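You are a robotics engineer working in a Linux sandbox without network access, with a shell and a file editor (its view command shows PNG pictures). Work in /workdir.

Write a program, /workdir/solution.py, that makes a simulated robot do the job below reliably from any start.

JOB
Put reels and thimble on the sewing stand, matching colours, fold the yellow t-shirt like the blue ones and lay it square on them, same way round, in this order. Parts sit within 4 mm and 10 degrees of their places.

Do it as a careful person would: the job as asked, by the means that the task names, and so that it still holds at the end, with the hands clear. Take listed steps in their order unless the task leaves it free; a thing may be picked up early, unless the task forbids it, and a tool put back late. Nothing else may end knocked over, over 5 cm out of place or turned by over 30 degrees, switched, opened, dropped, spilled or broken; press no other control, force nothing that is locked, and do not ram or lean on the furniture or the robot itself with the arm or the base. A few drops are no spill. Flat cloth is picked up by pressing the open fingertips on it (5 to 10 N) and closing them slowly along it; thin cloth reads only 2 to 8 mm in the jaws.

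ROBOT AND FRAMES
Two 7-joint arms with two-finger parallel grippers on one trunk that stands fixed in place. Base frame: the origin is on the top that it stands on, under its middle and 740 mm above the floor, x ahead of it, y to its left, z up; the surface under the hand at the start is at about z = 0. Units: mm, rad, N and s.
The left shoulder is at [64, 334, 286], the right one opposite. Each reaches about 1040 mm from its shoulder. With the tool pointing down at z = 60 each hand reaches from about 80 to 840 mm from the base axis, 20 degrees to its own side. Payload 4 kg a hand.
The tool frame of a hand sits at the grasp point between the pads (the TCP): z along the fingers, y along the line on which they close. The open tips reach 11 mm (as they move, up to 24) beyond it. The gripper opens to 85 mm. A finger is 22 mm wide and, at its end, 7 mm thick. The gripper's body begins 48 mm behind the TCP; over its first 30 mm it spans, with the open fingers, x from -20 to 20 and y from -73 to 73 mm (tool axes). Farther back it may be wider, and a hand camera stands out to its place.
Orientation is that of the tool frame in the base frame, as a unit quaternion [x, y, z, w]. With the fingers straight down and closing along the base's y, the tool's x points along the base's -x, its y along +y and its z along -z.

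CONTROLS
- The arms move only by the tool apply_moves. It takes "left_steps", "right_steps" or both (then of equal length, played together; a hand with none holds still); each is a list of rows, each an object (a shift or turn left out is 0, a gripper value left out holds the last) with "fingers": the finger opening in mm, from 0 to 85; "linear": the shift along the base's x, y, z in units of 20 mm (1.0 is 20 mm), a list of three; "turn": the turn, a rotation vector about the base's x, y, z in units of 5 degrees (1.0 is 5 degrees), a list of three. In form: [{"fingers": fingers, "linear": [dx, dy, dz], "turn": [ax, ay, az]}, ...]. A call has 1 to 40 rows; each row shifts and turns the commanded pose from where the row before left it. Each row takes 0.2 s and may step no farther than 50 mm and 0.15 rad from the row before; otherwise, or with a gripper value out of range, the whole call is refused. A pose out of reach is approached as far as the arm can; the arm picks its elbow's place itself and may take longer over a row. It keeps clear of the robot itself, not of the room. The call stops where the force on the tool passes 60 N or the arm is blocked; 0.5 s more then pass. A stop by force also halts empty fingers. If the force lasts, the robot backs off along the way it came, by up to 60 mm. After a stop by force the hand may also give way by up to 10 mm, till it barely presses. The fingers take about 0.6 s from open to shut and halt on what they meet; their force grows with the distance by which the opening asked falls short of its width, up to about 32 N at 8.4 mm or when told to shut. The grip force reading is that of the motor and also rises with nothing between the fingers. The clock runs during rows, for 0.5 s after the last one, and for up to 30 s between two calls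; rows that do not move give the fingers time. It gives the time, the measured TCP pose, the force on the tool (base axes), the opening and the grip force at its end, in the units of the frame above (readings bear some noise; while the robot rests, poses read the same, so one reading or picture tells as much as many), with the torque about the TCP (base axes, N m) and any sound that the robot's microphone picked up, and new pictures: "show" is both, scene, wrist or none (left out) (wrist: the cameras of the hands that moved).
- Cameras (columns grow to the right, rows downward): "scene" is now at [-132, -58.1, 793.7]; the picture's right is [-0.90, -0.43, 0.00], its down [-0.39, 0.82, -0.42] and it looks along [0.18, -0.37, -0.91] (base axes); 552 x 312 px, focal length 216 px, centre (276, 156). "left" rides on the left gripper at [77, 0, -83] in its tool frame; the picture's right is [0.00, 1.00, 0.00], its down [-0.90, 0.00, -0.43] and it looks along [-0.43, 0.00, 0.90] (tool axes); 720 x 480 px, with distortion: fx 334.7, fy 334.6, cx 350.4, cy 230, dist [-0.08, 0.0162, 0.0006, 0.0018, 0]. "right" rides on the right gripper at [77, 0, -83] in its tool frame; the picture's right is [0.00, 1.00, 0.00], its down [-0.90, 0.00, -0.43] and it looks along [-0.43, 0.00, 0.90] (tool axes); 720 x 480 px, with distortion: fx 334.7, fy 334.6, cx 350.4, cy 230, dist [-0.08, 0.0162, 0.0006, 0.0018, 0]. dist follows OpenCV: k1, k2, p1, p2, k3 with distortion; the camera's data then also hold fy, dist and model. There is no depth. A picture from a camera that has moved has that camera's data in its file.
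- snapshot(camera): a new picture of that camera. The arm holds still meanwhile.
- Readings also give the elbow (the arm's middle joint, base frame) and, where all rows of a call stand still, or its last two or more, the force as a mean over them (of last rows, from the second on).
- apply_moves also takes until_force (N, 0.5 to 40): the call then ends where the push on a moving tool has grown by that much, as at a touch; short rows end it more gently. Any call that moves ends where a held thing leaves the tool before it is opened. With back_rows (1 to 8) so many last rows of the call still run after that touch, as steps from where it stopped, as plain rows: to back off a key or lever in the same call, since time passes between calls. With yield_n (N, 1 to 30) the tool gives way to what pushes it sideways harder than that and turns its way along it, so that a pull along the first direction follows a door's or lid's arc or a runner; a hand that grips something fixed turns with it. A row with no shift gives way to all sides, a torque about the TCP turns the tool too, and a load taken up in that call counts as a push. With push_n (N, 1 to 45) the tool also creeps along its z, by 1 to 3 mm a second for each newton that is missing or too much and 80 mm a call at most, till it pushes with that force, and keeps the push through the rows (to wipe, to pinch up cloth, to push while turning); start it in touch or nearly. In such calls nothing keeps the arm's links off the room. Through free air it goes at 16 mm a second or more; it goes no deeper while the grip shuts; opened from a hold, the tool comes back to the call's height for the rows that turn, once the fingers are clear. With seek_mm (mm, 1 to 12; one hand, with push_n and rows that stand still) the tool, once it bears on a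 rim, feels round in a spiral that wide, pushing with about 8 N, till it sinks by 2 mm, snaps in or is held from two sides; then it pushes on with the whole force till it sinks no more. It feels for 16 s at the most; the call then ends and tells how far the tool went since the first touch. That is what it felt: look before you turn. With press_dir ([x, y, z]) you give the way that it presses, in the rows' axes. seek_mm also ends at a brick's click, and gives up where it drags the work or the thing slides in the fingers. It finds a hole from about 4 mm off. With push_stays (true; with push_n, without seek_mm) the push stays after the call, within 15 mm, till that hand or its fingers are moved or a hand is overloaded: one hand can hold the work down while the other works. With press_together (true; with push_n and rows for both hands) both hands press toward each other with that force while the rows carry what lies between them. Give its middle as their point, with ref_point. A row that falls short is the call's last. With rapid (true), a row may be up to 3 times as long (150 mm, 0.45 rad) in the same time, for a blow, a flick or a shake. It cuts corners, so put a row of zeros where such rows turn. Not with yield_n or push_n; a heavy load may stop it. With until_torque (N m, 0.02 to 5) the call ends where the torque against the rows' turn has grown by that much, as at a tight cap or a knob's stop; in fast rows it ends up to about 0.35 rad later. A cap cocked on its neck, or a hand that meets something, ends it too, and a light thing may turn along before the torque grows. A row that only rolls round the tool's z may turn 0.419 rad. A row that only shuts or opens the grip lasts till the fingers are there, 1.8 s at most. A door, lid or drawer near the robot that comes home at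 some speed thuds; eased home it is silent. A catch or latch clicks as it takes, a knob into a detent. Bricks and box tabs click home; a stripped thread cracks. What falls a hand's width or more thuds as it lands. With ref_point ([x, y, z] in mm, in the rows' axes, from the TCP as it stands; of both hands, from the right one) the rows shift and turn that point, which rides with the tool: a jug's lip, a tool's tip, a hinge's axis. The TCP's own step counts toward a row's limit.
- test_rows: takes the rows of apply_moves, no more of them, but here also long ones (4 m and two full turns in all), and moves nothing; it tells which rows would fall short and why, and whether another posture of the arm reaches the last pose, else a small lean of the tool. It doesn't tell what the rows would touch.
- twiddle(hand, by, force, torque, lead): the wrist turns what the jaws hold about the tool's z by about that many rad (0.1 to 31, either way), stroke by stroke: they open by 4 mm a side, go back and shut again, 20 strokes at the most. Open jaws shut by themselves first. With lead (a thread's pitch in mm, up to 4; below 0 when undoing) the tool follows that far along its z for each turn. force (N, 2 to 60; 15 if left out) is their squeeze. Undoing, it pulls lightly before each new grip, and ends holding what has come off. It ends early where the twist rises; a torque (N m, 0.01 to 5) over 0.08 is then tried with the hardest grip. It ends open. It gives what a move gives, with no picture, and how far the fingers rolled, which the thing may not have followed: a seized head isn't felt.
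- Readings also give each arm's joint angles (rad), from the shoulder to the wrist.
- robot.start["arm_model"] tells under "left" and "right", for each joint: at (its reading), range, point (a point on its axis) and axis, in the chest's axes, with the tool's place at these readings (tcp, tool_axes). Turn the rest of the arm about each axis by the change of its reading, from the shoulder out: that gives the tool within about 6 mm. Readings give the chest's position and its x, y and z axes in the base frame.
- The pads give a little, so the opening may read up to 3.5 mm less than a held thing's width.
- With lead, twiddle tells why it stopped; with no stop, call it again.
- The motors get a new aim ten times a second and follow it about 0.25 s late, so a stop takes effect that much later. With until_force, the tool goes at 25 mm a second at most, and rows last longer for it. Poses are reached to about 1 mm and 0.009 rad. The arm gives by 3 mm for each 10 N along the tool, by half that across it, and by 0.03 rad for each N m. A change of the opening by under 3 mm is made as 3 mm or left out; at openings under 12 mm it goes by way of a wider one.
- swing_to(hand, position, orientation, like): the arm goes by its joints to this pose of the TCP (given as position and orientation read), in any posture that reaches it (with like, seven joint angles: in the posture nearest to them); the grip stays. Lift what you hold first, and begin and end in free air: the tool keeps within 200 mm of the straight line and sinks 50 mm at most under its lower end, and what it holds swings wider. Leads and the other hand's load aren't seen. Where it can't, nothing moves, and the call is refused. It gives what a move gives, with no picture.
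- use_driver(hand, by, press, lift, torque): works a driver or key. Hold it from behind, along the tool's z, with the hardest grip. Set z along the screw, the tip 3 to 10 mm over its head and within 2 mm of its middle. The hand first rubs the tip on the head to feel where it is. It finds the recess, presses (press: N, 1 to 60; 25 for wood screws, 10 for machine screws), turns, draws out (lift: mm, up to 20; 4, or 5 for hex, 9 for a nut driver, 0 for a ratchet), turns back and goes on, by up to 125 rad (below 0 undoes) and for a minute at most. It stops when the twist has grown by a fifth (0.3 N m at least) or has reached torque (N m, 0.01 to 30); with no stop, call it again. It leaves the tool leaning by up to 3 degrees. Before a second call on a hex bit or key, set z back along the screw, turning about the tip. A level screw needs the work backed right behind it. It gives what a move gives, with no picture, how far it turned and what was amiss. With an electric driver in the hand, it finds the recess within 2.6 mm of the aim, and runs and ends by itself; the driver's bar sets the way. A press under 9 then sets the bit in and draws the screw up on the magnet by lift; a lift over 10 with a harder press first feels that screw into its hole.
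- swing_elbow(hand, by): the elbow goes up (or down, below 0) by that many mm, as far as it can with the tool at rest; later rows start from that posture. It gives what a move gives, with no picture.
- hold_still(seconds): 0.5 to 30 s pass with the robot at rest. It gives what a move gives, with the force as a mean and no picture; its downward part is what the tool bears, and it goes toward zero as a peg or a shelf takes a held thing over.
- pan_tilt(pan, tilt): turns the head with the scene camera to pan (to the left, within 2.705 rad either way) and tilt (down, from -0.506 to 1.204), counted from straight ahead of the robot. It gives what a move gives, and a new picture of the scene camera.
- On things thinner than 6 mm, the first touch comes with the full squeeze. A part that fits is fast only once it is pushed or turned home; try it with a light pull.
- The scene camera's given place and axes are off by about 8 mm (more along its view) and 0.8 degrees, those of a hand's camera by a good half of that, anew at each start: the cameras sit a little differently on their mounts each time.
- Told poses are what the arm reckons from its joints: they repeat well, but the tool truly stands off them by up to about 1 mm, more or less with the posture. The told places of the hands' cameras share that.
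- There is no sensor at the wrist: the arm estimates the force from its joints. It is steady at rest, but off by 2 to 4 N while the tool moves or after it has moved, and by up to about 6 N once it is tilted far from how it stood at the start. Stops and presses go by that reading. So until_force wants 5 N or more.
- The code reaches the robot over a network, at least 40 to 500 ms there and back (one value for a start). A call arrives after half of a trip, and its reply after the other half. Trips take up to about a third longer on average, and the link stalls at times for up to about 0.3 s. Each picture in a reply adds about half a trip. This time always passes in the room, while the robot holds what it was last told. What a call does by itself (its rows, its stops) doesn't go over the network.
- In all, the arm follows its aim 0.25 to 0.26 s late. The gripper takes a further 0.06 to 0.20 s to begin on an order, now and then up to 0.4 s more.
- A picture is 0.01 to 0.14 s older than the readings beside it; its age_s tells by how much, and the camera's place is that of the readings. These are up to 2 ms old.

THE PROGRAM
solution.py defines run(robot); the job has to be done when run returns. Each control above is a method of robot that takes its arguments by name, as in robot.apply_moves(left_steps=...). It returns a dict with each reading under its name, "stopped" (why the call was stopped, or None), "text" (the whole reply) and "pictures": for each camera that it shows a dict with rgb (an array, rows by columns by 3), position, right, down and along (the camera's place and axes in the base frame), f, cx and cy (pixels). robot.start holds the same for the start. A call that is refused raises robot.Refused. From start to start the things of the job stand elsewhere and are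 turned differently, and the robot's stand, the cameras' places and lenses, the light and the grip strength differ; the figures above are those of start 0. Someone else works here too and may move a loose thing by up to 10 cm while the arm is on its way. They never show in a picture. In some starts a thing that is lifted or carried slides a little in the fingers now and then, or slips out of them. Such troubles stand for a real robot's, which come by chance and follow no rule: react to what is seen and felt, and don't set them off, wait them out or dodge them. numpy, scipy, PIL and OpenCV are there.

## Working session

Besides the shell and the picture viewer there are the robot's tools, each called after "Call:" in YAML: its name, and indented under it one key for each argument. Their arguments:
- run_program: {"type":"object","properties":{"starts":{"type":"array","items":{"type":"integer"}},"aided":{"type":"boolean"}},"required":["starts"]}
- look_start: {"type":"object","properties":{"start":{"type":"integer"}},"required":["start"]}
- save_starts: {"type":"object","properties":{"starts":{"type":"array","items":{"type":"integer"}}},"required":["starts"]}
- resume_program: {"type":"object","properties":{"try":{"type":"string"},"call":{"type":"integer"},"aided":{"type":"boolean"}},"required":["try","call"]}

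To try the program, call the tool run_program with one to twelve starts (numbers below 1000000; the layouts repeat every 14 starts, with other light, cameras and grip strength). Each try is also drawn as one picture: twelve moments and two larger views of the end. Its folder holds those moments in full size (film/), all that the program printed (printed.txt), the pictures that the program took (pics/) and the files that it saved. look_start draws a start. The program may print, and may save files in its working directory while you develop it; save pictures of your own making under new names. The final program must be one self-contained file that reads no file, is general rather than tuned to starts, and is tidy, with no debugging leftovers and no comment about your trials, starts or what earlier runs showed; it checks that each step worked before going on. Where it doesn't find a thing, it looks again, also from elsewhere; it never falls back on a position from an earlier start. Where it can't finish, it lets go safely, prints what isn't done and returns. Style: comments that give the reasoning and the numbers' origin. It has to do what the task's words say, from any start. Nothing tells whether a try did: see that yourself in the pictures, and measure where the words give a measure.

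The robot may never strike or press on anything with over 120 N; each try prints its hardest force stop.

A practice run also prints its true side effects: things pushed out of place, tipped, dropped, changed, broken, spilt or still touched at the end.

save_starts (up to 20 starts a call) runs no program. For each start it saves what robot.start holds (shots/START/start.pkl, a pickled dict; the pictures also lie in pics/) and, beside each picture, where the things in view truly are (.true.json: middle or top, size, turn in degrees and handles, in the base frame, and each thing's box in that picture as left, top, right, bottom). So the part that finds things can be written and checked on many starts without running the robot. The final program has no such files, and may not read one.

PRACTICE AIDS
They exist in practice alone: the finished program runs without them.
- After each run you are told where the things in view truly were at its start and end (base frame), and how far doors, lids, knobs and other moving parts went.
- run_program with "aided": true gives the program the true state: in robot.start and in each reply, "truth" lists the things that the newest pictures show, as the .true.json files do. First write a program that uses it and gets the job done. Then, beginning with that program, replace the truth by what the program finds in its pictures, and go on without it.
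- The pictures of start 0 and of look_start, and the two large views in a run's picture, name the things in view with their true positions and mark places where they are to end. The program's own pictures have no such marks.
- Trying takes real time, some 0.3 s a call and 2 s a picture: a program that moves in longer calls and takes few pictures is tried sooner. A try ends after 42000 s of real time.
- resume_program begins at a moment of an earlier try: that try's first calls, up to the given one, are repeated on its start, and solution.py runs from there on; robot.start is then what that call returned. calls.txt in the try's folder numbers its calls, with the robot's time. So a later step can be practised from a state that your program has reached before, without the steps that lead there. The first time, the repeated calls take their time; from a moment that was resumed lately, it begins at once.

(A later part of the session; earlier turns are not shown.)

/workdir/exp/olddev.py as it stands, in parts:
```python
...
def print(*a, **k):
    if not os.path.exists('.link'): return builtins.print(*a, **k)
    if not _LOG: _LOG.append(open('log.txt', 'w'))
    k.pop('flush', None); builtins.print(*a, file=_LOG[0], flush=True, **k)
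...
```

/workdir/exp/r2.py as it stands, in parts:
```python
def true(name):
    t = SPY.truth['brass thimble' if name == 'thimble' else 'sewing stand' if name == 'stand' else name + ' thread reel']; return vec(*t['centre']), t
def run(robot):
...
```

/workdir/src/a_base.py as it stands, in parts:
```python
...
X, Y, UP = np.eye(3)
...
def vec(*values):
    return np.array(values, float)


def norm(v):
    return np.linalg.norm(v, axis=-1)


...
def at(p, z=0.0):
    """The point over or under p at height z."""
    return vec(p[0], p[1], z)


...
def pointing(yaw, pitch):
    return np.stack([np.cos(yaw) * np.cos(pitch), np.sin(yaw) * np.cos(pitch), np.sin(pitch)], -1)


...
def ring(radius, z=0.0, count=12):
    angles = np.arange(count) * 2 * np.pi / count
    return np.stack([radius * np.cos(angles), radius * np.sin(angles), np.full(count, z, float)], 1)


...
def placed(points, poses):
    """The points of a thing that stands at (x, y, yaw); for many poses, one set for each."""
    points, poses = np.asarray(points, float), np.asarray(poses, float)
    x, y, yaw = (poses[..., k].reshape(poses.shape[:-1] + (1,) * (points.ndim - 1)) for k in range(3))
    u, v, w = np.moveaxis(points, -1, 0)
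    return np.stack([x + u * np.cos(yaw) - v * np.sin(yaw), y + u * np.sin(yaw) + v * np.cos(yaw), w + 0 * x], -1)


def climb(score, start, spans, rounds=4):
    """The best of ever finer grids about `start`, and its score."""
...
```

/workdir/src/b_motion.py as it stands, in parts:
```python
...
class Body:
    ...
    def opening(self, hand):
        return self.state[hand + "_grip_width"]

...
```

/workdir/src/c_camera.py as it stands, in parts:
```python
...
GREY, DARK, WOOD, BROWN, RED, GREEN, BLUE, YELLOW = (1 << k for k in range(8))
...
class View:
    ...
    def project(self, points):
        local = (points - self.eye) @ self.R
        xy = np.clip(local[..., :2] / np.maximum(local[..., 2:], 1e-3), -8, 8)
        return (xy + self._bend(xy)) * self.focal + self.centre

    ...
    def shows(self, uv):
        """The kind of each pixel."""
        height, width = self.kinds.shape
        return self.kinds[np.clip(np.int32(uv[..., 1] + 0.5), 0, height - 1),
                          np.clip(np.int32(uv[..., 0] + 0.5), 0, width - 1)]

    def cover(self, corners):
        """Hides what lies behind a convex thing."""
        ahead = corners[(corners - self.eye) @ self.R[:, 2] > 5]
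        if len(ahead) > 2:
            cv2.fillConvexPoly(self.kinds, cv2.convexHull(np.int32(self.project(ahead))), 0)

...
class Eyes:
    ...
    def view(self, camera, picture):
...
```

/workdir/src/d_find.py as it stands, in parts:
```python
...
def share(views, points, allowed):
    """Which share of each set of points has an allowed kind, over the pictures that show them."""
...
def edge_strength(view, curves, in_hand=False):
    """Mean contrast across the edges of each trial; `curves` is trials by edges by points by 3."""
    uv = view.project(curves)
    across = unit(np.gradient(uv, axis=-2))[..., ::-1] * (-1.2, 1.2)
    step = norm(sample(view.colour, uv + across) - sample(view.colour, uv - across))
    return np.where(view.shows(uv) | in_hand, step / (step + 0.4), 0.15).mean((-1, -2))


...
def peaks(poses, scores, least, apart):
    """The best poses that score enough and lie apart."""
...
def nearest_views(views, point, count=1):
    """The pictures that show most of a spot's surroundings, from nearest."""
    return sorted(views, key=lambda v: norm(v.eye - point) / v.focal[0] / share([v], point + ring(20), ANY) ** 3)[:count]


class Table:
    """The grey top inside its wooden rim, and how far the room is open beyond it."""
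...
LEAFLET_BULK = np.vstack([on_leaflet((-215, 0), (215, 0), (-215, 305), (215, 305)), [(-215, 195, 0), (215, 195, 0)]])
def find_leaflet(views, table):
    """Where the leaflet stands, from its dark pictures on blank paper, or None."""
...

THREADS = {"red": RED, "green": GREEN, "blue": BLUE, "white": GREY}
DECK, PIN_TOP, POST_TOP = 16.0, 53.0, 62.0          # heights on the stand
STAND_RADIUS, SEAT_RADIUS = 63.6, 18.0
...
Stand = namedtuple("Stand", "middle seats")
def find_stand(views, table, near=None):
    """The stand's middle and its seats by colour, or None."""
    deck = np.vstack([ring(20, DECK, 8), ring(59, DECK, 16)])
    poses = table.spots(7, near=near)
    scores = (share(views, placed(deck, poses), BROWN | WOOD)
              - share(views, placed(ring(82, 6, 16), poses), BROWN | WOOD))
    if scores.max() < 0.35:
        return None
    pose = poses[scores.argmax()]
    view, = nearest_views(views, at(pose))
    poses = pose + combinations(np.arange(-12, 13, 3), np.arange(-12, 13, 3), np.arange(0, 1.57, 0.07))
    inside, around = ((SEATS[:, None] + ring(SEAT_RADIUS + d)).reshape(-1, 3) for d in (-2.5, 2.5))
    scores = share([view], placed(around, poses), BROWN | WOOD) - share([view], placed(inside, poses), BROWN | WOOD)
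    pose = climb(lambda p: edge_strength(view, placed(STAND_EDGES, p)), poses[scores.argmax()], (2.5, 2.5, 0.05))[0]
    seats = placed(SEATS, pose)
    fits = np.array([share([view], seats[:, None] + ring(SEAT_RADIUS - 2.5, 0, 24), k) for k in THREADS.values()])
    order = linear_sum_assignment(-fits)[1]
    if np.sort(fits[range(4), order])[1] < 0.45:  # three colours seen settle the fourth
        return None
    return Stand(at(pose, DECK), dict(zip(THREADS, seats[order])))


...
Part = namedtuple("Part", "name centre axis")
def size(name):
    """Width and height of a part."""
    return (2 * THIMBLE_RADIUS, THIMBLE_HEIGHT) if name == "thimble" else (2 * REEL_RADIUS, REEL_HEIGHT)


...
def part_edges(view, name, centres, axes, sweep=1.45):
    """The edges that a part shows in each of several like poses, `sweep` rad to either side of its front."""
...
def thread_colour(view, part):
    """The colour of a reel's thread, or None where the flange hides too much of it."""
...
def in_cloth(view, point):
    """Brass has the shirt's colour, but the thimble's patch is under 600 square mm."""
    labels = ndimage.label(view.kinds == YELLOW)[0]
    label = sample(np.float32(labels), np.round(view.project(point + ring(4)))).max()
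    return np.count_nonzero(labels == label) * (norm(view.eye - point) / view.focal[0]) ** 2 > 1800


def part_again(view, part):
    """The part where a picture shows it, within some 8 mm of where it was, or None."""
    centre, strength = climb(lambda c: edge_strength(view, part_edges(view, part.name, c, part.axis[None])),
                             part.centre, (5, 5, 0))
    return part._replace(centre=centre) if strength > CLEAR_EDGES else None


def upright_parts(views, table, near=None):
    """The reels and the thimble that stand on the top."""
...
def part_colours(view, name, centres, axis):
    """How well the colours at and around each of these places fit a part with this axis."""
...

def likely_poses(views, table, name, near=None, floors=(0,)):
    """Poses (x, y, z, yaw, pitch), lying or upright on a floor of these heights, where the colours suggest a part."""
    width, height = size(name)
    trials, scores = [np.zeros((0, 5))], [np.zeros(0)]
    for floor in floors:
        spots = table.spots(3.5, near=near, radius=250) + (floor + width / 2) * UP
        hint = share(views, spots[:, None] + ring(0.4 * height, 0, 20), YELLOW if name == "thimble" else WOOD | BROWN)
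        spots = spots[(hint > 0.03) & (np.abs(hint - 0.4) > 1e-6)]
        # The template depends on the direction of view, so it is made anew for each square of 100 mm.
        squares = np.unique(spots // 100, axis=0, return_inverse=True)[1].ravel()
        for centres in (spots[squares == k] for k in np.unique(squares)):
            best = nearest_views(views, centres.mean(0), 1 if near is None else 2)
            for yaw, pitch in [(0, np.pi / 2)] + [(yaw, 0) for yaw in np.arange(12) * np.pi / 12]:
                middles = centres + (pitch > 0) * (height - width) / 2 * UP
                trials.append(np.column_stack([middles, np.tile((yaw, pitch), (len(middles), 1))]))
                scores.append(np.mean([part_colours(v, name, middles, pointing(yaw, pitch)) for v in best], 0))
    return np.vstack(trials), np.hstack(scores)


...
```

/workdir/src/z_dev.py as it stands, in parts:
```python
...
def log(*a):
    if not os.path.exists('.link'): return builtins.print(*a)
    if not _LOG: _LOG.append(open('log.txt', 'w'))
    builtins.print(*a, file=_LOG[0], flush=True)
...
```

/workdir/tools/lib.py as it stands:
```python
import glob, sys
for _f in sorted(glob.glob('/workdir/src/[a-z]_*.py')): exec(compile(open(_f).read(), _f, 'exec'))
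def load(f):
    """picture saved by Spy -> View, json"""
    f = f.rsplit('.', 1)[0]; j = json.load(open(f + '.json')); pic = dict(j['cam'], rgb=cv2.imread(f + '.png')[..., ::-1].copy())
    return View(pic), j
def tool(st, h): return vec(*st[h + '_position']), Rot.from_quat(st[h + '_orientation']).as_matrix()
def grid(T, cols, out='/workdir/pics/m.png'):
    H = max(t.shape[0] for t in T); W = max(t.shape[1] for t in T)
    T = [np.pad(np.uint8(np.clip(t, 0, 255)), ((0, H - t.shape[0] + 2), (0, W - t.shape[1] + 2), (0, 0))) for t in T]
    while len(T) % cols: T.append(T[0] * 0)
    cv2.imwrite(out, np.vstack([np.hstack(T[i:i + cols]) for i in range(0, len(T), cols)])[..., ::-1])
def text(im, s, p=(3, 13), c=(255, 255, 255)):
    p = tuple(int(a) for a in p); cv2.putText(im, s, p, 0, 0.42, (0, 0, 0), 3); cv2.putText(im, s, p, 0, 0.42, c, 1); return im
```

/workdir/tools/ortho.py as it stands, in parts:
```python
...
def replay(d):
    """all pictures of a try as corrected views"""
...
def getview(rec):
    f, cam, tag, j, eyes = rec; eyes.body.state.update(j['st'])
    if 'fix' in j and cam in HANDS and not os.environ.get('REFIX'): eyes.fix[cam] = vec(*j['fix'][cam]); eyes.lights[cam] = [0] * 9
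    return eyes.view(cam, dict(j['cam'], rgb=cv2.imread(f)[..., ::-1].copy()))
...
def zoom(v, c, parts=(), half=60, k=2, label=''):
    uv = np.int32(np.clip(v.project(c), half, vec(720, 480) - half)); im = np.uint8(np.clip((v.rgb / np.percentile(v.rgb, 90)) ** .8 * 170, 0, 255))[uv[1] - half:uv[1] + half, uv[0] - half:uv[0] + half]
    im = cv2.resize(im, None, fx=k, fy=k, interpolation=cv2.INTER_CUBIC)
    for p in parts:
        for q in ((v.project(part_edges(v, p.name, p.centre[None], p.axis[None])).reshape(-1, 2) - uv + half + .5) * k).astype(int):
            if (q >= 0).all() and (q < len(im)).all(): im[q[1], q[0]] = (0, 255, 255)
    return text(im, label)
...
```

```bash
cd /workdir && cat > /tmp/o4.py <<'E'
__name__='x'; exec(open('/workdir/tools/ortho.py').read())
Z=[]; out=[]
for d in sorted(glob.glob('/workdir/runs/013_start*')):
    for r in replay(d):
        if r[1]=='scene': continue
        st=r[3]['st']; h=r[1]; tcp,A=tool(st,h); w=st[h+'_grip_width']
        if not(30<w<56 and tcp[2]<75): continue
        T=r[3]['truth']; nm,t=min(((k,t) for k,t in T.items() if 'reel' in k or 'thimble' in k),key=lambda kt:norm(vec(*kt[1]['centre'])-tcp)); c=vec(*t['centre'])
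        if norm(at(c-tcp))>15 or 5<t['tilt']<175: continue
        name='thimble' if 'thimble' in nm else nm.split()[0]; v=getview(r)
        cc,val=climb(lambda c: edge_strength(v,part_edges(v,name,c,UP[None])),c+(1,1,0),(5,5,0)); val2=edge_strength(v,part_edges(v,name,cc[None],UP[None]),True)[0]
        col=name=='thimble' or thread_colour(v,Part(name,cc,UP))
        out.append(f'{name[:3]} {val:.2f}/{val2:.2f} {str(col)[:3]} {norm(cc-c):.1f}')
        if val<.36 or col not in(True,None,name): 
            v.rgb[v.kinds==0]*=(1.5,.7,1.5); Z.append(zoom(v,c,[Part(name,cc,UP)],half=90,k=1,label=out[-1]))
print(' | '.join(out)); grid(Z[:16],8)
E
python3 /tmp/o4.py; grep -v " pic " runs/013_start32/log.txt | sed -n '58,100p' | cut -c1-130
```

```text
red 0.43/0.43 Non 0.7 | blu 0.47/0.47 blu 0.2 | gre 0.47/0.47 gre 0.6 | whi 0.45/0.45 whi 0.5 | thi 0.52/0.52 Tru 0.4 | gre 0.44/0.44 gre 2.4 | whi 0.44/0.44 whi 1.8 | gre 0.44/0.44 gre 1.8 | blu 0.48/0.48 blu 1.5 | red 0.44/0.44 red 1.4 | whi 0.44/0.44 whi 2.2 | whi 0.45/0.45 whi 0.9 | thi 0.49/0.49 Tru 1.8 | red 0.47/0.47 red 0.4 | gre 0.45/0.45 Non 1.8 | blu 0.47/0.47 Non 1.5 | whi 0.44/0.44 whi 0.8 | whi 0.43/0.43 whi 1.3 | thi 0.51/0.51 Tru 0.4 | whi 0.45/0.45 whi 1.3 | red 0.45/0.45 red 0.8 | gre 0.50/0.50 gre 1.2 | blu 0.48/0.48 blu 0.7 | whi 0.44/0.44 whi 1.1 | whi 0.45/0.45 whi 1.8 | thi 0.53/0.53 Tru 1.3 | whi 0.43/0.43 whi 0.9 | red 0.43/0.43 red 0.9 | gre 0.45/0.45 gre 0.4 | red 0.44/0.44 red 0.4 | gre 0.46/0.46 gre 1.4 | blu 0.48/0.48 blu 0.8 | whi 0.42/0.42 Non 6.5 | thi 0.51/0.51 Tru 1.3 | blu 0.48/0.48 blu 0.7 | red 0.50/0.50 red 0.5 | red 0.45/0.45 red 0.6 | gre 0.48/0.48 gre 0.8 | whi 0.45/0.45 whi 1.1 | thi 0.52/0.52 Tru 0.4 | red 0.43/0.43 red 1.0 | gre 0.43/0.43 gre 1.0 | blu 0.43/0.43 blu 1.2 | whi 0.42/0.42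 whi 1.0 | thi 0.47/0.47 Tru 0.4 | gre 0.47/0.47 gre 0.9 | red 0.51/0.51 red 0.4 | blu 0.48/0.48 blu 0.5 | gre 0.48/0.48 gre 0.4 | blu 0.48/0.48 blu 0.4 | whi 0.42/0.42 whi 0.5 | thi 0.52/0.52 Tru 0.4 | red 0.45/0.45 red 1.1 | whi 0.43/0.43 whi 1.1 | blu 0.44/0.44 blu 1.3 | whi 0.42/0.42 whi 0.4 | whi 0.42/0.42 whi 0.5 | thi 0.47/0.47 Tru 0.4 | red 0.42/0.42 red 1.4 | gre 0.44/0.44 gre 1.5 | gre 0.46/0.46 gre 0.7 | blu 0.46/0.46 blu 1.2 | blu 0.47/0.47 blu 2.1 | whi 0.44/0.44 whi 0.2 | thi 0.53/0.53 Tru 0.7 | whi 0.38/0.38 whi 1.2 | gre 0.44/0.44 gre 1.0 | blu 0.42/0.42 Non 1.0 | red 0.39/0.39 red 1.2 | whi 0.40/0.40 whi 0.9 | thi 0.50/0.50 Tru 0.5
#50 let_go 2 t180 +1.3 r7 r:[231,-538,104] w59.6 F[0.0,0.7,-1.9] q[-0.6,0.5,0.3,2.1,-0.1,0.9,0.2]  
#51 let_go 2 t180 +1.0 r1 r:[231,-538,140] w59.6 F[0.2,1.1,-2.8] q[-0.6,0.4,0.3,2.1,-0.1,1.0,0.2]  
   TROUBLE test drop
#52 look_from 16 t185 +4.1 r3 r:[201,-566,171] w85.2 F[-0.2,-0.4,-2.3] q[-0.1,0.3,0.9,2.2,-0.0,0.9,-1.7]  
#53 raise_elbow:swing_elbow 0 t186 +1.7 r1 r:[201,-566,171] w85.2 F[-0.7,-0.2,-2.3] q[-0.4,0.2,0.5,2.2,0.1,0.9,-1.9]  ['right hand
#54 look_from 20 t191 +4.7 r4 r:[255,-545,178] w85.2 F[-2.6,-0.5,-0.5] q[-0.8,0.2,0.1,2.1,-0.1,1.0,0.7]  
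#55 look_from 26 t197 +6.2 r5 r:[208,-532,178] w85.2 F[0.2,-0.5,-0.6] q[-0.3,0.3,0.7,2.1,-0.1,1.0,-2.4]  
   FOUND red [ 236. -428.   13.] [-1.   3.4 -2.4] [0.4 0.9 0. ] -28.0 90
#56 raise_elbow:swing_elbow 0 t207 +9.6 r6 r:[208,-533,179] w85.2 F[0.2,-0.6,-0.6] q[-0.3,0.2,0.7,2.1,-0.1,1.0,-2.4]  ['right hand
#57 look_from 40 t216 +8.9 r7 r:[230,-437,96] w42.4 F[-2.5,-1.7,1.0] q[-1.7,0.7,-0.6,2.3,-0.2,0.7,2.4]  
#58 look_from 2 t217 +1.0 r4 r:[230,-434,68] w42.4 F[-0.9,0.7,0.9] q[-1.7,0.8,-0.6,2.3,-0.2,0.6,2.5]  
#59 pick 1 t218 +0.9 r6 r:[229,-438,69] w42.4 F[-1.7,0.7,0.0] q[-1.7,0.8,-0.6,2.3,-0.2,0.6,2.5]  
#60 pick 9 t220 +2.3 r20 r:[229,-437,25] w42.4 F[-1.2,0.6,2.3] q[-1.7,0.9,-0.5,2.3,-0.1,0.5,2.5]  
#61 pick 1 t226 +5.6 r60 r:[225,-433,26] w25.6 F[-14.0,4.4,0.5] q[-1.7,0.9,-0.5,2.3,-0.1,0.5,2.5]  
#62 pick 3 t227 +1.2 r17 r:[225,-433,112] w25.6 F[-14.3,5.1,-1.3] q[-1.8,0.6,-0.7,2.3,-0.2,0.8,2.4]  
#63 raise_elbow:swing_elbow 0 t228 +1.6 r18 r:[226,-435,113] w25.6 F[-14.2,6.2,-0.5] q[-1.6,0.6,-0.4,2.3,-0.4,0.8,2.7]  ['right ha
#64 set_down 14 t232 +3.5 r30 r:[173,-735,50] w26.0 F[-2.7,-1.9,3.2] q[-2.0,0.7,-0.3,2.2,-1.6,0.4,2.9]  
#65 set_down 6 t234 +1.8 r2 r:[174,-736,28] w26.0 F[-1.7,-2.2,3.4] q[-1.9,0.8,-0.3,2.2,-1.7,0.4,3.0]  
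#66 let_go 2 t235 +1.4 r1 r:[174,-736,28] w42.0 F[-1.6,-2.3,2.8] q[-2.0,0.8,-0.3,2.2,-1.7,0.4,3.0]  
#67 let_go 5 t237 +1.6 r1 r:[174,-736,140] w42.0 F[-2.0,-2.5,1.9] q[-1.9,0.4,-0.2,2.2,-1.1,0.6,2.2]  
#68 look_from 10 t239 +2.7 r2 r:[192,-720,179] w85.2 F[-0.8,-0.6,-0.8] q[-1.4,0.4,-0.1,1.8,-0.1,1.0,2.1]  
#69 look_from 26 t245 +6.1 r5 r:[155,-751,178] w85.2 F[0.3,-0.2,-0.5] q[-0.7,0.5,0.8,1.8,-0.3,0.9,-0.8]  
   FOUND red [ 182. -741.   13.] [ 0.7  0.9 -2.4] [-0.9  0.4  0. ] -114.0 90
#70 raise_elbow:swing_elbow 0 t254 +8.7 r6 r:[155,-751,178] w85.2 F[0.3,-0.1,-0.9] q[-0.8,0.4,0.7,1.8,-0.2,0.9,-0.9]  ['right hand
#71 look_from 17 t258 +4.1 r3 r:[192,-744,69] w42.0 F[0.4,0.3,-1.8] q[-0.9,0.9,0.2,1.4,0.2,1.3,0.5]  
#72 pick 1 t259 +0.9 r1 r:[186,-743,69] w42.0 F[1.8,-0.4,-3.1] q[-1.0,0.9,0.2,1.4,0.2,1.3,0.5]  
#73 pick 9 t261 +2.3 r2 r:[186,-743,25] w42.0 F[1.4,0.3,1.6] q[-1.0,1.0,0.2,1.4,0.2,1.2,0.5]  
#74 pick 1 t263 +1.9 r2 r:[187,-743,27] w25.6 F[2.2,0.9,2.5] q[-1.0,1.0,0.2,1.4,0.2,1.2,0.5]  
#75 pick 3 t264 +1.1 r2 r:[186,-743,113] w25.6 F[1.2,0.6,-4.0] q[-0.9,0.9,0.2,1.4,0.2,1.4,0.6]  
#76 set_down 24 t270 +5.7 r7 r:[193,-736,49] w25.6 F[3.6,0.5,-4.6] q[-0.3,1.3,1.0,1.4,-0.2,1.3,-2.0]  
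#77 set_down 6 t272 +1.8 r2 r:[193,-736,28] w25.6 F[3.3,-1.3,-4.5] q[-0.3,1.4,1.0,1.4,-0.2,1.3,-2.0]  
#78 let_go 2 t273 +1.3 r1 r:[193,-737,28] w42.8 F[3.2,-1.2,-4.4] q[-0.3,1.4,1.0,1.4,-0.2,1.3,-2.0]  
#79 let_go 5 t275 +1.6 r1 r:[193,-736,140] w42.8 F[4.2,0.8,-7.1] q[-0.3,1.2,1.1,1.4,-0.1,1.4,-1.9]  
#80 raise_elbow:swing_elbow 0 t280 +5.0 r3 r:[193,-737,140] w42.8 F[4.4,0.3,-5.4] q[-0.7,0.9,0.1,1.4,0.6,1.5,-2.5]  ['right hand o
#81 look_from 20 t285 +4.8 r3 r:[429,-780,73] w50.8 F[-1.4,-1.1,0.9] q[-1.3,0.9,-0.7,1.5,0.8,0.8,-0.5]  
#82 pick 1 t285 +0.8 r1 r:[427,-779,72] w50.8 F[-0.3,-1.8,0.4] q[-1.3,0.9,-0.7,1.6,0.8,0.8,-0.5]  
#83 pick 10 t288 +2.6 r2 r:[427,-779,27] w50.8 F[-0.6,-0.2,1.3] q[-1.3,1.0,-0.7,1.6,0.8,0.7,-0.6]  
#84 pick 1 t290 +1.6 r2 r:[427,-778,27] w26.0 F[-0.7,-0.5,1.5] q[-1.3,1.0,-0.7,1.6,0.9,0.7,-0.6]  
#85 pick 3 t291 +1.2 r2 r:[427,-778,112] w26.0 F[0.0,-1.1,-0.3] q[-1.3,0.8,-0.8,1.5,0.7,0.9,-0.5]  
#86 raise_elbow:swing_elbow 0 t293 +2.1 r3 r:[427,-778,111] w26.0 F[-0.2,-2.1,0.3] q[-1.1,0.7,-0.3,1.5,0.2,0.7,-0.1]  ['right hand
#87 seat 16 t297 +3.9 r6 r:[212,-519,112] w26.0 F[2.0,-2.3,-1.4] q[-0.2,0.3,0.6,2.4,0.0,0.6,-2.0]  
#89 raise_elbow:swing_elbow 0 t298 +1.2 r1 r:[212,-520,112] w26.0 F[1.9,-2.4,-1.4] q[-0.2,0.3,0.6,2.4,0.0,0.6,-2.0]  ['right hand 
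#90 insert 2 t299 +1.0 r4 r:[212,-521,85] w26.0 F[0.0,-0.3,-0.5] q[-0.3,0.4,0.5,2.4,-0.0,0.5,-2.0]  Traceback (most recent call last):
  File "/tmp/o4.py", line 16, in <module>
    print(' | '.join(out)); grid(Z[:16],8)
                            ~~~~^^^^^^^^^^
  File "<string>", line 9, in grid
ValueError: max() iterable argument is empty
```

View /workdir/pics/m.png

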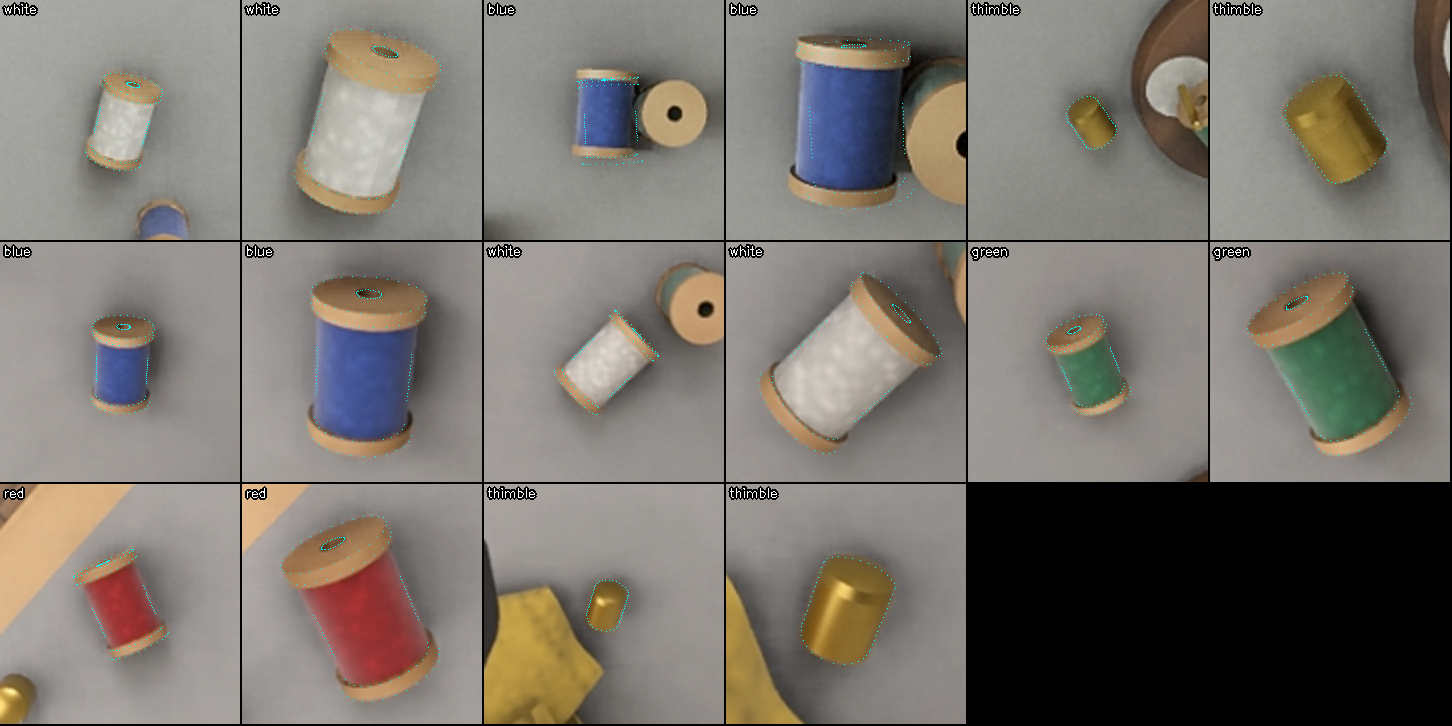

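```bash
cd /workdir && cat > /tmp/o5.py <<'E'
__name__='x'; exec(open('/workdir/tools/ortho.py').read())
os.environ['REFIX']='1'
for s in (0,9,15,22,32,39,55):
    R=replay(f'/workdir/runs/013_start{s}'); sw=[getview(r) for r in R[:7]]; table=Table(sw); T=R[6][3]['truth']
    lf=find_leaflet(sw,table); [v.cover(placed(LEAFLET_BULK,lf)) for v in sw]
    o=[]
    for p in upright_parts(sw[3:],table):
        nm,t=min(((k,t) for k,t in T.items() if 'reel' in k or 'thimble' in k),key=lambda kt:norm(vec(*kt[1]['centre'])-p.centre))
        o.append(f"{p.name[:4]}={nm[:3]} {(p.centre-t['centre'])[:2]}")
    print(s,*o, vec(*R[7][3]['fix']['right'])*(1,1,1,57,57,57), vec(*R[-1][3]['fix']['right'])*(1,1,1,57,57,57))
E
python3 /tmp/o5.py; grep -B6 "upper arm on" runs/013_start55/log.txt | grep -v " pic " | cut -c1-200 | head -8;  grep -B6 "hand on something" runs/013_start38/log.txt | grep -v " pic " | cut -c1-200 | head -8; grep -h -A1 LIGHT runs/013_*/log.txt | grep -E "LIGHT|FOUND" | sed 's/ \+/ /g' | tr '\n' '|' | cut -c1-3000
```

```text
0 reel=blu [-0.3 -0.7] reel=gre [-0.5  0.2] whit=whi [-0.9 -0.4] red=red [-1.  -0.9] thim=bra [-1.1 -1.2] [-0.  -3.4 -2.2  0.1  0.1  0.1] [-0.2 -3.2 -2.   0.   0.   0. ]
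9 reel=whi [-0.4  3.7] reel=blu [0.5 5. ] reel=red [-0.3  4. ] gree=gre [0.7 4.6] thim=bra [0.1 6.6] [ 2.6  1.7  8.5  0.  -0.1 -0.3] [ 2.9  1.7  9.1  0.   0.1 -0. ]
15 reel=whi [ 0.9 -8.5] blue=blu [-1.  -8.1] reel=red [-0.6 -9. ] reel=gre [-0.3 -8.8] thim=bra [  0.2 -10. ] [  0.9  -3.3 -10.2   0.   -0.1  -0.4] [  1.4  -3.  -11.    0.   -0.   -0.1]
22 blue=blu [ 3.3 -1.1] reel=whi [ 3.7 -1.2] reel=gre [ 3.4 -0.9] reel=red [ 3.5 -0.7] thim=bra [3.  0.4] [ 3.  -1.6 -4.   0.   0.1  0. ] [ 2.7 -1.7 -4.2  0.   0.1  0.1]
32 reel=whi [ 1.6 -2.3] reel=gre [ 1.8 -2.2] reel=red [ 1.8 -0.8] reel=blu [ 1.5 -3.1] thim=bra [ 1.1 -1.7] [-3.6 -1.4 -4.7  0.  -0.1  0. ] [-3.5 -1.2 -4.8  0.  -0.   0.2]
39 reel=blu [ 1.3 -0.2] gree=gre [1.9 0.2] reel=red [ 1.8 -0.9] reel=whi [1.6 0. ] thim=bra [ 1.3 -0.9] [-1.3 -6.9  0.2  0.1 -0.1 -0.2] [-1.2 -6.8  0.4  0.1 -0.1 -0.1]
55 reel=whi [-1.1 -2.8] reel=gre [-1.  -2.1] red=red [-1.  -4.6] reel=blu [-1.5 -2.9] thim=bra [-0.4 -3.5] [-4.  -2.1  4.5  0.1  0.1  0.4] [-4.2 -2.2  4.9  0.1  0.   0.3]
#107 look_from 19 t405 +14.6 r10 r:[358,-398,73] w50.5 F[1.0,1.1,-0.4] q[-0.1,0.5,-0.1,2.2,0.5,0.6,-2.4]  
#108 pick 1 t407 +1.2 r1 r:[356,-399,73] w50.5 F[0.9,1.0,-0.8] q[-0.1,0.5,-0.1,2.2,0.5,0.6,-2.4]  
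#109 pick 9 t409 +2.5 r2 r:[356,-399,28] w50.5 F[0.8,0.4,-0.3] q[-0.1,0.6,-0.0,2.3,0.6,0.4,-2.5]  
#110 pick 1 t411 +1.9 r2 r:[356,-399,28] w26.5 F[0.9,0.3,-0.4] q[-0.1,0.6,-0.0,2.3,0.6,0.4,-2.5]  
#111 pick 3 t413 +1.6 r2 r:[356,-399,112] w26.5 F[1.4,0.3,-1.3] q[-0.2,0.4,-0.2,2.2,0.4,0.7,-2.3]  
#112 seat 19 t419 +6.0 r8 r:[139,-585,117] w26.5 F[0.7,0.6,-1.2] q[-2.4,0.7,-1.4,2.3,0.8,0.8,0.8] stopped in row 19 (right hand): the arm was blocked (upper arm on something outside) ['the right upper
#113 raise_elbow:swing_elbow 0 t422 +3.5 r5 r:[139,-585,117] w26.5 F[0.8,-0.4,-0.8] q[-1.7,0.3,-0.3,2.3,-0.1,0.6,1.9]  ['right hand out of reach, approached as far as the arm can: row 1', 'hardest pre
#114 set_down 20 t428 +6.0 r9 r:[356,-399,49] w26.5 F[0.1,-0.7,-0.3] q[0.2,0.5,0.3,2.3,0.0,0.4,-1.9]  ['hardest press of base, trunk or arm so far: 69 N', 'stops so far: 1']
#62 look_from 40 t294 +9.3 r7 r:[37,-107,161] w85.2 F[-0.7,0.3,-1.3] q[0.3,0.9,-1.6,2.2,0.5,1.1,1.4]  
#63 look_from 4 t296 +2.0 r2 r:[44,-98,161] w85.2 F[1.6,0.6,-0.7] q[0.3,1.0,-1.7,2.2,0.7,1.1,1.5]  
#64 look_from 40 t315 +18.8 r13 l:[-239,57,210] w84.8 F[1.1,1.9,1.0] q[0.7,-0.8,-1.7,2.1,-0.3,0.6,-1.1]  
#65 look_from 6 t317 +2.2 r3 l:[-286,46,198] w84.8 F[1.4,3.5,3.1] q[0.6,-1.0,-1.7,1.9,-0.3,0.7,-1.1] stopped in row 5 (left hand): the arm was blocked (hand on something outside) ['the left wrist lean
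   TROUBLE stopped in row 5 (left hand): the arm was blocked (hand on something outside); the commanded pose is now the measured one
 LIGHT [-0.8 -0.6 -0. ] [-8.6 -6.1 -4.6]| LIGHT [0.8 0.6 0. ] [-18.1 -13.7 -4.6]| FOUND thimble [ 293. -449. 10.] [ 0.8 0.6 -3.5] [-0.8 -0.6 -0. ] 126.0 89| LIGHT [0. 0. 1.] [-3.1 0.9 4.6]| FOUND thimble [ 441. -496. 10.] [-1.4 -0.2 1.3] [0. 0. 1.] -113.0 89| LIGHT [0. 0. 1.] [-13.1 -9.2 -6.7]| FOUND thimble [ 194. -440. 12.] [-1.7 -0.2 12. ] [0. 0. 1.] -4.0 180| LIGHT [0. 0. 1.] [-12.5 -9.3 -6.6]| FOUND thimble [ 193. -440. 12.] [-2.7 -0.2 12. ] [0. 0. 1.] -13.0 180| LIGHT [-0. -1. -0.] [-22.7 -17.9 -12.4]| LIGHT [0. 1. 0.] [-12.6 -5.9 -4.5]| FOUND thimble [ 193. -463. 10.] [-1. 1.7 0.1] [0. 1. 0.] -2.0 89| LIGHT [-0. -1. -0.] [-22.4 -16.9 -10.9]| LIGHT [0. 1. 0.] [-13.6 -6.1 -4.6]| FOUND thimble [ 192. -464. 10.] [-1.4 1.6 -0.8] [0. 1. 0.] -1.0 88| LIGHT [-0. -1. -0.] [-18.7 -12.9 -3.6]| LIGHT [0. 1. 0.] [-8.1 -4.8 -4.2]| FOUND thimble [ 191. -463. 10.] [-2.4 -1.7 -1.4] [0. 1. 0.] 0.0 88| LIGHT [0. 0. 1.] [-0.2 2.8 4.2]| FOUND thimble [ 69. -156. 12.] [ 3.3 1.4 12. ] [0. 0. 1.] 134.0 0| LIGHT [-1. 0.2 -0. ] [-18.9 -13.4 -6.8]| LIGHT [ 1. -0.2 0. ] [-5.6 -4.2 -3.1]| FOUND thimble [ 213. -533. 10.] [-3. -0.7 -3.9] [ 1. -0.2 0. ] -105.0 88| LIGHT [0. 0. 1.] [-2.3 0.1 3.3]| FOUND thimble [ 324. -656. 12.] [-1.8 -0.3 12. ] [0. 0. 1.] 46.0 0| LIGHT [0. 0. 1.] [-1.5 0.3 3.9]| FOUND thimble [ 324. -656. 12.] [-0.6 -1.2 12. ] [0. 0. 1.] 46.0 0| LIGHT [0. 0. 1.] [-1.1 -0.5 2.9]| FOUND thimble [ 324. -656. 12.] [ 0.7 -6. 12. ] [0. 0. 1.] 46.0 0| LIGHT [0. 0. 1.] [-0.9 0.8 4.6]| FOUND thimble [ 324. -656. 12.] [ 0.5 -0.9 12. ] [0. 0. 1.] 46.0 0| LIGHT [-0.1 -1. -0. ] [-11.7 -8.7 -2.8]| LIGHT [0.1 1. 0. ] [-23.4 -17.3 -10.3]| FOUND thimble [ 241. -116.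 12.] [-226.1 -23.8 15.6] [-0.1 -1. -0. ] -89.0 0| LIGHT [-0. -1. -0.] [-8.7 -4.1 2.2]| LIGHT [0. 1. 0.] [-10.5 -5. -0.5]| FOUND thimble [ 241. -116. 12.] [-231.4 -24.1 24.9] [-0. -1. -0.] -89.0 0| LIGHT [-0. -1. -0.] [-9.3 -4.5 -1.1]| LIGHT [0. 1. 0.] [-6.5 -1.3 3.1]| FOUND thimble [ 241. -116. 12.] [-230.4 -26.2 23.1] [0. 1. 0.] -89.0 0| LIGHT [-0. -1. -0.] [-13.5 -10.2 -3.9]| LIGHT [0. 1. 0.] [-20.4 -16. -5.2]| FOUND thimble [ 241. -116. 12.] [-226.5 -23.3 13.7] [-0. -1. -0.] -89.0 0| LIGHT [ 0.1 -1. -0. ] [-7.6 -7.6 -7.6]| LIGHT [-0.1 1. 0. ] [-13. -9.6 1.1]| FOUND thimble [ 241. -116. 12.] [-227.1 -19.9 11.9] [ 0.1 -1. -0. ] -89.0 0| LIGHT [0. 0. 1.] [-13.4 -11.6 -7.3]| FOUND thimble [ 261. -521. 12.] [0.6 0.6 2.3] [-0. -0. -1.] 69.0 179| LIGHT [-0.1 -1. -0. ] [-16.9 -14.9 -2.3]| LIGHT [0.1 1. 0. ] [-8.4 -5.9 -4.3]| FOUND thimble [ 435. -539. 10.] [-1.4 0.3 -1.6] [0.1 1. 0. ] -179.0 88| LIGHT [0. 0. 1.] [-10.7 -8.8 -6.2]| FOUND thimble [ 436. -522. 12.] [ 2.4 -1.1 12. ] [0. 0. 1.] 68.0 180| LIGHT [0. 0. 1.] [-9.5 -6.8 -1.6]| FOUND thimble [ 436. -522. 16.] [-3.7 -0.4 8. ] [0. 0. 1.] 89.0 170|
```

```bash
cd /workdir && grep -v " pic " runs/013_start16/log.txt | grep -B3 "did not get" | cut -c1-330 | head -12; cat > /tmp/o6.py <<'E'
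__name__='x'; exec(open('/workdir/tools/ortho.py').read())
Z=[]
for s,ks in ((39,(-1,)),(15,(-1,)),(55,(-1,)),(0,(-1,)),(5,(-1,)),(7,(-1,)),(22,(-1,)),(9,(-1,))):
    R=replay(f'/workdir/runs/013_start{s}')
    for k in ks:
        r=R[k]; v=getview(r); S=r[3]['truth']['sewing stand']; c=at(S['centre'],56); p=part_again(v,Part('thimble',c,UP))
        print(s,p and p.centre-c,[round(float(share([v],c+ring(6,8),k)),2) for k in(YELLOW,DARK,WOOD,BROWN)])
        Z.append(zoom(v,at(c,20),[p] if p else [],half=95,k=2,label=str(s)))
grid(Z,4)
E
python3 /tmp/o6.py
```

```text
#187 set_down 6 t564 +1.8 r2 l:[193,-448,30] w19.2 F[-1.5,0.7,2.9] q[1.5,1.1,0.3,1.2,-0.9,0.4,-2.2]  
#188 let_go 2 t565 +1.4 r1 l:[193,-448,29] w32.9 F[-1.8,0.5,1.0] q[1.5,1.1,0.3,1.2,-0.9,0.4,-2.2]  
#189 let_go 5 t567 +1.8 r1 l:[193,-448,140] w32.9 F[-1.8,-0.1,0.3] q[1.5,1.0,0.4,1.1,-0.8,0.7,-2.4]  
   TROUBLE the left hand did not get where it should
--
#209 set_down 6 t627 +1.8 r2 l:[191,-449,28] w18.9 F[-1.5,-0.7,0.0] q[1.5,1.1,0.4,1.2,-1.0,0.5,-2.2]  
#210 let_go 2 t629 +1.6 r1 l:[191,-449,28] w32.9 F[-1.4,-0.6,0.2] q[1.5,1.1,0.4,1.2,-1.0,0.5,-2.2]  
#211 let_go 5 t630 +1.6 r1 l:[191,-449,140] w32.9 F[-2.4,-0.1,0.0] q[1.6,1.0,0.5,1.1,-0.9,0.7,-2.3]  
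   TROUBLE the left hand did not get where it should
39 None [0.0, 0.0, 0.5, 0.5]
15 None [0.55, 0.3, 0.3, 0.3]
55 None [0.32, 0.23, 0.23, 0.57]
0 None [0.23, 0.07, 0.4, 0.4]
5 [-1.1 -0.3  0. ] [0.99, 0.0, 0.0, 0.0]
7 [-1.4  0.2  0. ] [0.99, 0.0, 0.0, 0.0]
22 [-0.2  0.   0. ] [0.99, 0.0, 0.0, 0.0]
9 None [0.15, 0.07, 0.07, 0.81]
```

View /workdir/pics/m.png

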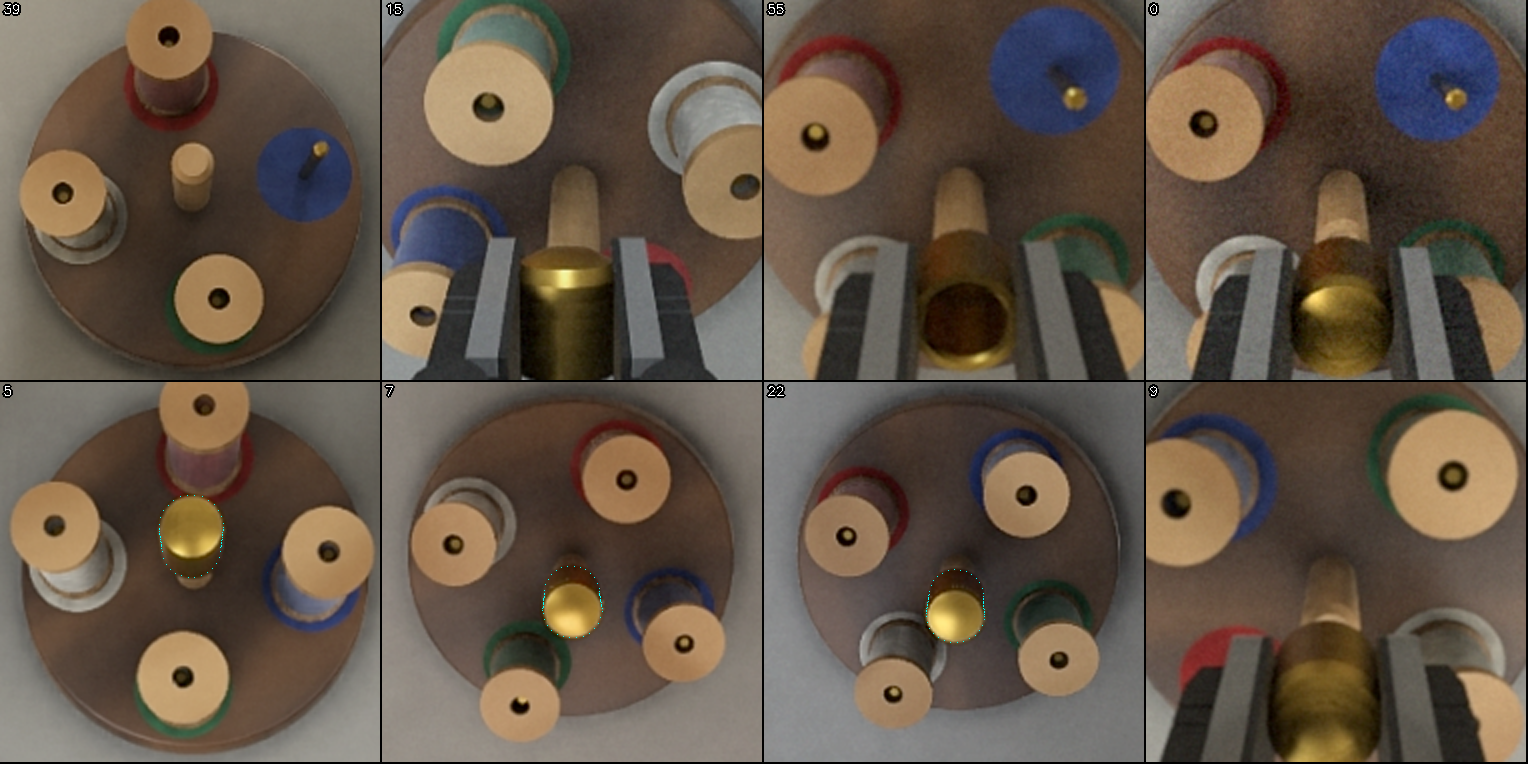

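```bash
cd /workdir && grep -v " pic " runs/013_start16/log.txt | grep -E "^#(18[2-6]) " | cut -c1-300; python3 - <<'E'
s=open('src/d_find.py').read()
s=s.replace('''< 0.45:  # three colours seen settle the fourth''','''< 0.2:  # reels hide half of a seat; three colours settle the fourth''')
a=s.index('def likely_poses')
s=s[:a]+'''def likely_poses(views, table, stand, name, near=None):
    """Poses (x, y, z, yaw, pitch) in which a part may have come to rest, and how well the colours fit each."""
    width, height = size(name)
    trials, scores = [np.zeros((0, 5))], [np.zeros(0)]
    for floor in (0, DECK, 25, PILE_HEIGHT):
        spots = table.spots(3.5, near=near, radius=250) + (floor + width / 2) * UP
        spots = spots[(norm(spots[:, :2] - stand.middle[:2]) < STAND_RADIUS) == (floor == DECK)]
        if len(spots):
            kind = YELLOW if name == "thimble" else WOOD | BROWN
            about = spots[:, None] + ring(0.4 * height, 0, 20)
            spots = spots[np.any([view.shows(view.project(about)) & kind for view in views], (0, 2))]
        # The template depends on the direction of view, so it is made anew for each square of 100 mm.
        squares = np.unique(spots // 100, axis=0, return_inverse=True)[1].ravel()
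        for centres in (spots[squares == k] for k in np.unique(squares)):
            best = nearest_views(views, centres.mean(0), 2)
            for yaw, pitch in [(0, np.pi / 2)] + [(yaw, 0) for yaw in np.arange(12) * np.pi / 12]:
                middles = centres + (pitch > 0) * (height - width) / 2 * UP
                trials.append(np.column_stack([middles, np.tile((yaw, pitch), (len(middles), 1))]))
                scores.append(np.mean([part_colours(v, name, middles, pointing(yaw, pitch)) for v in best], 0))
    return np.vstack(trials), np.hstack(scores)


def stray_part(views, table, stand, name, near):
    """A part in any pose on the top, the stand or the shirts, from close pictures of two sides; or None."""
    def edges(poses):
        axes = pointing(poses[:, 3], poses[:, 4])
        return np.mean([edge_strength(v, part_edges(v, name, poses[:, :3], axes)) for v in views], 0)

    poses, scores = likely_poses(views, table, stand, name, near)
    best, most = None, 0.33
    for peak in peaks(poses, scores, 0.3, 20)[:5]:
        about = np.flatnonzero(norm(poses[:, :2] - peak[:2]) < 12)
        about = about[np.argsort(-scores[about])]
        for k in about[np.sort(np.unique(poses[about, 2:], axis=0, return_index=True)[1])][:26]:
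            if scores[k] > 0.6 * scores[about[0]]:
                pose, strength = climb(edges, poses[k], (3, 3, 3 * (poses[k, 2] > 36), 0.13 * (poses[k, 4] == 0), 0))
                part = Part(name, pose[:3], pointing(*pose[3:]))
                if strength > most and (not in_cloth(views[0], part.centre) if name == "thimble"
                                        else name in [thread_colour(v, part) for v in views]):
                    best, most = part, strength
    return best
'''
s=s.replace('''THREADS = {''','''PILE_HEIGHT = 42.0                                  # two folded shirts
THREADS = {''',1)
open('src/d_find.py','w').write(s)
E
cat > /tmp/o7.py <<'E'
__name__='x'; exec(open('/workdir/tools/ortho.py').read())
import re; Z=[]
for s in sys.argv[1:]:
    d=f'/workdir/runs/013_start{s}'; R=replay(d); sw=[getview(r) for r in R[:7]]; table=Table(sw); lf=find_leaflet(sw,table)
    if lf is None: print(s,'NO LEAFLET')
    else: R[0][4].leaflet=placed(LEAFLET_BULK,lf)
    pics=[]; o=[]; seen=set()
    for l in open(d+'/log.txt'):
        if ' pic ' in l: pics.append(int(l.split(' pic v')[1][:3])-1)
        if 'LIGHT' in l: pics.pop()
        if 'FOUND' in l:
            name=l.split()[1]; V=[getview(R[k]) for k in pics[-2:]]; T=R[pics[-1]][3]['truth']; t=T['brass thimble' if name=='thimble' else name+' thread reel']; c=vec(*t['centre'])
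            g=(V[0].eye+V[1].eye)/2; key=(name,tuple(c//5),tuple(g[:2]//120))
            if key in seen: continue
            seen.add(key); p=stray_part(V,table,Stand(vec(*T['sewing stand']['centre']),{}),name,g)
            vis=''.join(str(int(v.shows(v.project(c))>0)) for v in V)
            o.append(f"{name[:3]} v{vis} t{t['tilt']} "+(f"{p.centre-c} a{p.axis[2]:.0f}" if p else 'None'))
            if (p and (norm(p.centre-c)>4 or (p.axis[2]>.5)==(45<t['tilt']<135))) or (not p and vis=='11'): Z+=[zoom(v,p.centre if p else c,[p] if p else [],half=45,label=s+name) for v in V]
    print(s,' | '.join(o))
if Z: grid(Z,8)
E
python3 /tmp/o7.py 0 7 16 15 22 32 38 39 55
```

```text
#182 pick 3 t550 +1.2 r1 l:[192,-448,113] w19.2 F[-1.4,-1.6,0.2] q[1.6,1.0,0.7,1.1,-1.2,0.7,-2.2]  
#183 raise_elbow:swing_elbow 0 t552 +2.1 r2 l:[193,-448,113] w19.2 F[-1.4,-2.0,1.0] q[1.5,1.0,0.3,1.1,-0.7,0.6,-2.4]  ['left hand out of reach, approached as far as the arm can: row 1']
#184 set_down 40 t556 +4.6 r6 l:[142,-310,114] w19.2 F[-0.4,-2.9,0.2] q[1.0,0.9,-0.4,1.3,-0.3,0.8,-0.6]  ["left hand out of reach, approached as far as the arm can: row 19 (row 19: the arm would meet the robot's body; short by 6.0 mm and 0.07 rad)"]
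#185 set_down 1 t558 +1.2 r2 l:[141,-310,84] w19.2 F[0.7,-0.2,2.2] q[1.1,0.9,-0.2,1.4,-0.4,0.7,-0.4]  
#186 set_down 17 t562 +4.3 r5 l:[193,-448,52] w19.2 F[-0.3,0.2,0.0] q[1.5,1.1,0.3,1.2,-0.9,0.5,-2.2]  
0 gre v01 t0 [1.  0.7 0. ] a1 | blu v10 t0 [-273.2 -134.2   11.1] a0 | blu v00 t0 [-285.9 -129.3   11.1] a0
7 gre v11 t0 [-0.9  1.8  0. ] a1 | blu v11 t90 [-0.3  0.   1.1] a0 | blu v11 t180 [-0.2  1.5 -4. ] a1
16 whi v11 t0 [-1.3  1.2  0. ] a1 | thi v11 t180 [-3.7  2.7 -0.5] a1 | thi v11 t89 [-0.7 -0.1 -0.4] a0 | thi v11 t88 [-1.4  1.6 -0.4] a0 | thi v11 t88 [-1.1 -0.7 -0.4] a0 | thi v11 t0 [ 1.1  1.  -0.5] a1
15 red v00 t0 None | red v00 t0 None | gre v00 t0 None | gre v11 t0 [-1.  -1.3  0. ] a1 | whi v11 t0 None | whi v11 t0 [ 0.1 -0.6  0. ] a1 | thi v11 t89 [ 1.   0.5 -0.4] a0 | thi v11 t89 [-1.5 -0.1  1.5] a1
22 red v11 t0 [-0.3 -0.5  0. ] a1 | whi v11 t0 [ 0.4 -1.4  0. ] a1 | whi v11 t90 [ 2.5 -1.3  1.1] a0 | whi v11 t179 [-1.2 -1.4 -2. ] a1 | thi v10 t88 [-3.4  0.4 -0.4] a0 | thi v11 t0 [ 1.4 -1.  -0.5] a1
32 red v01 t0 [-3. -0.  0.] a1 | red v11 t90 [-0.9  1.7  1.1] a0 | red v11 t90 [1.  0.6 1.1] a0
38 red v11 t180 [0.2 0.2 0. ] a1 | red v11 t180 [0.5 0.8 0. ] a1 | gre v11 t0 [-55.1  14.3  -4.9] a0 | gre v11 t0 [-56.3  12.5  -4.9] a0 | gre v11 t0 [-54.5  15.8  -4.9] a0 | gre v00 t0 [ 34.2 188.9   0. ] a1 | blu v10 t0 [-241.4  -54.6   16. ] a1 | thi v00 t0 [-226.   -24.    13.6] a0 | gre v00 t0 [-242.9   55.4   16. ] a1 | thi v11 t0 [-227.   -24.4   13.6] a0 | thi v11 t0 [-226.4  -23.2   13.6] a0 | blu v10 t0 [-240.8  -53.4   16. ] a1
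39 red v11 t0 [ 0.6 -0.2  0. ] a1 | red v11 t90 [ 1.  -0.9  1.1] a0 | red v11 t0 [-0.3  0.9  0. ] a1 | blu v11 t0 [-281.    31.7   11.1] a0 | blu v00 t0 None
55 gre v11 t0 [-0.4  0.6  0. ] a1 | blu v10 t0 None | blu v00 t0 None | whi v11 t0 [3.5 2.7 0. ] a1 | whi v11 t0 [0.6 0.3 0. ] a1 | thi v11 t88 [-1.4 -0.  -0.4] a0 | thi v11 t180 [ 2.5  1.7 -0.5] a1 | thi v11 t170 [-3.2 -0.9 -4.5] a1
```

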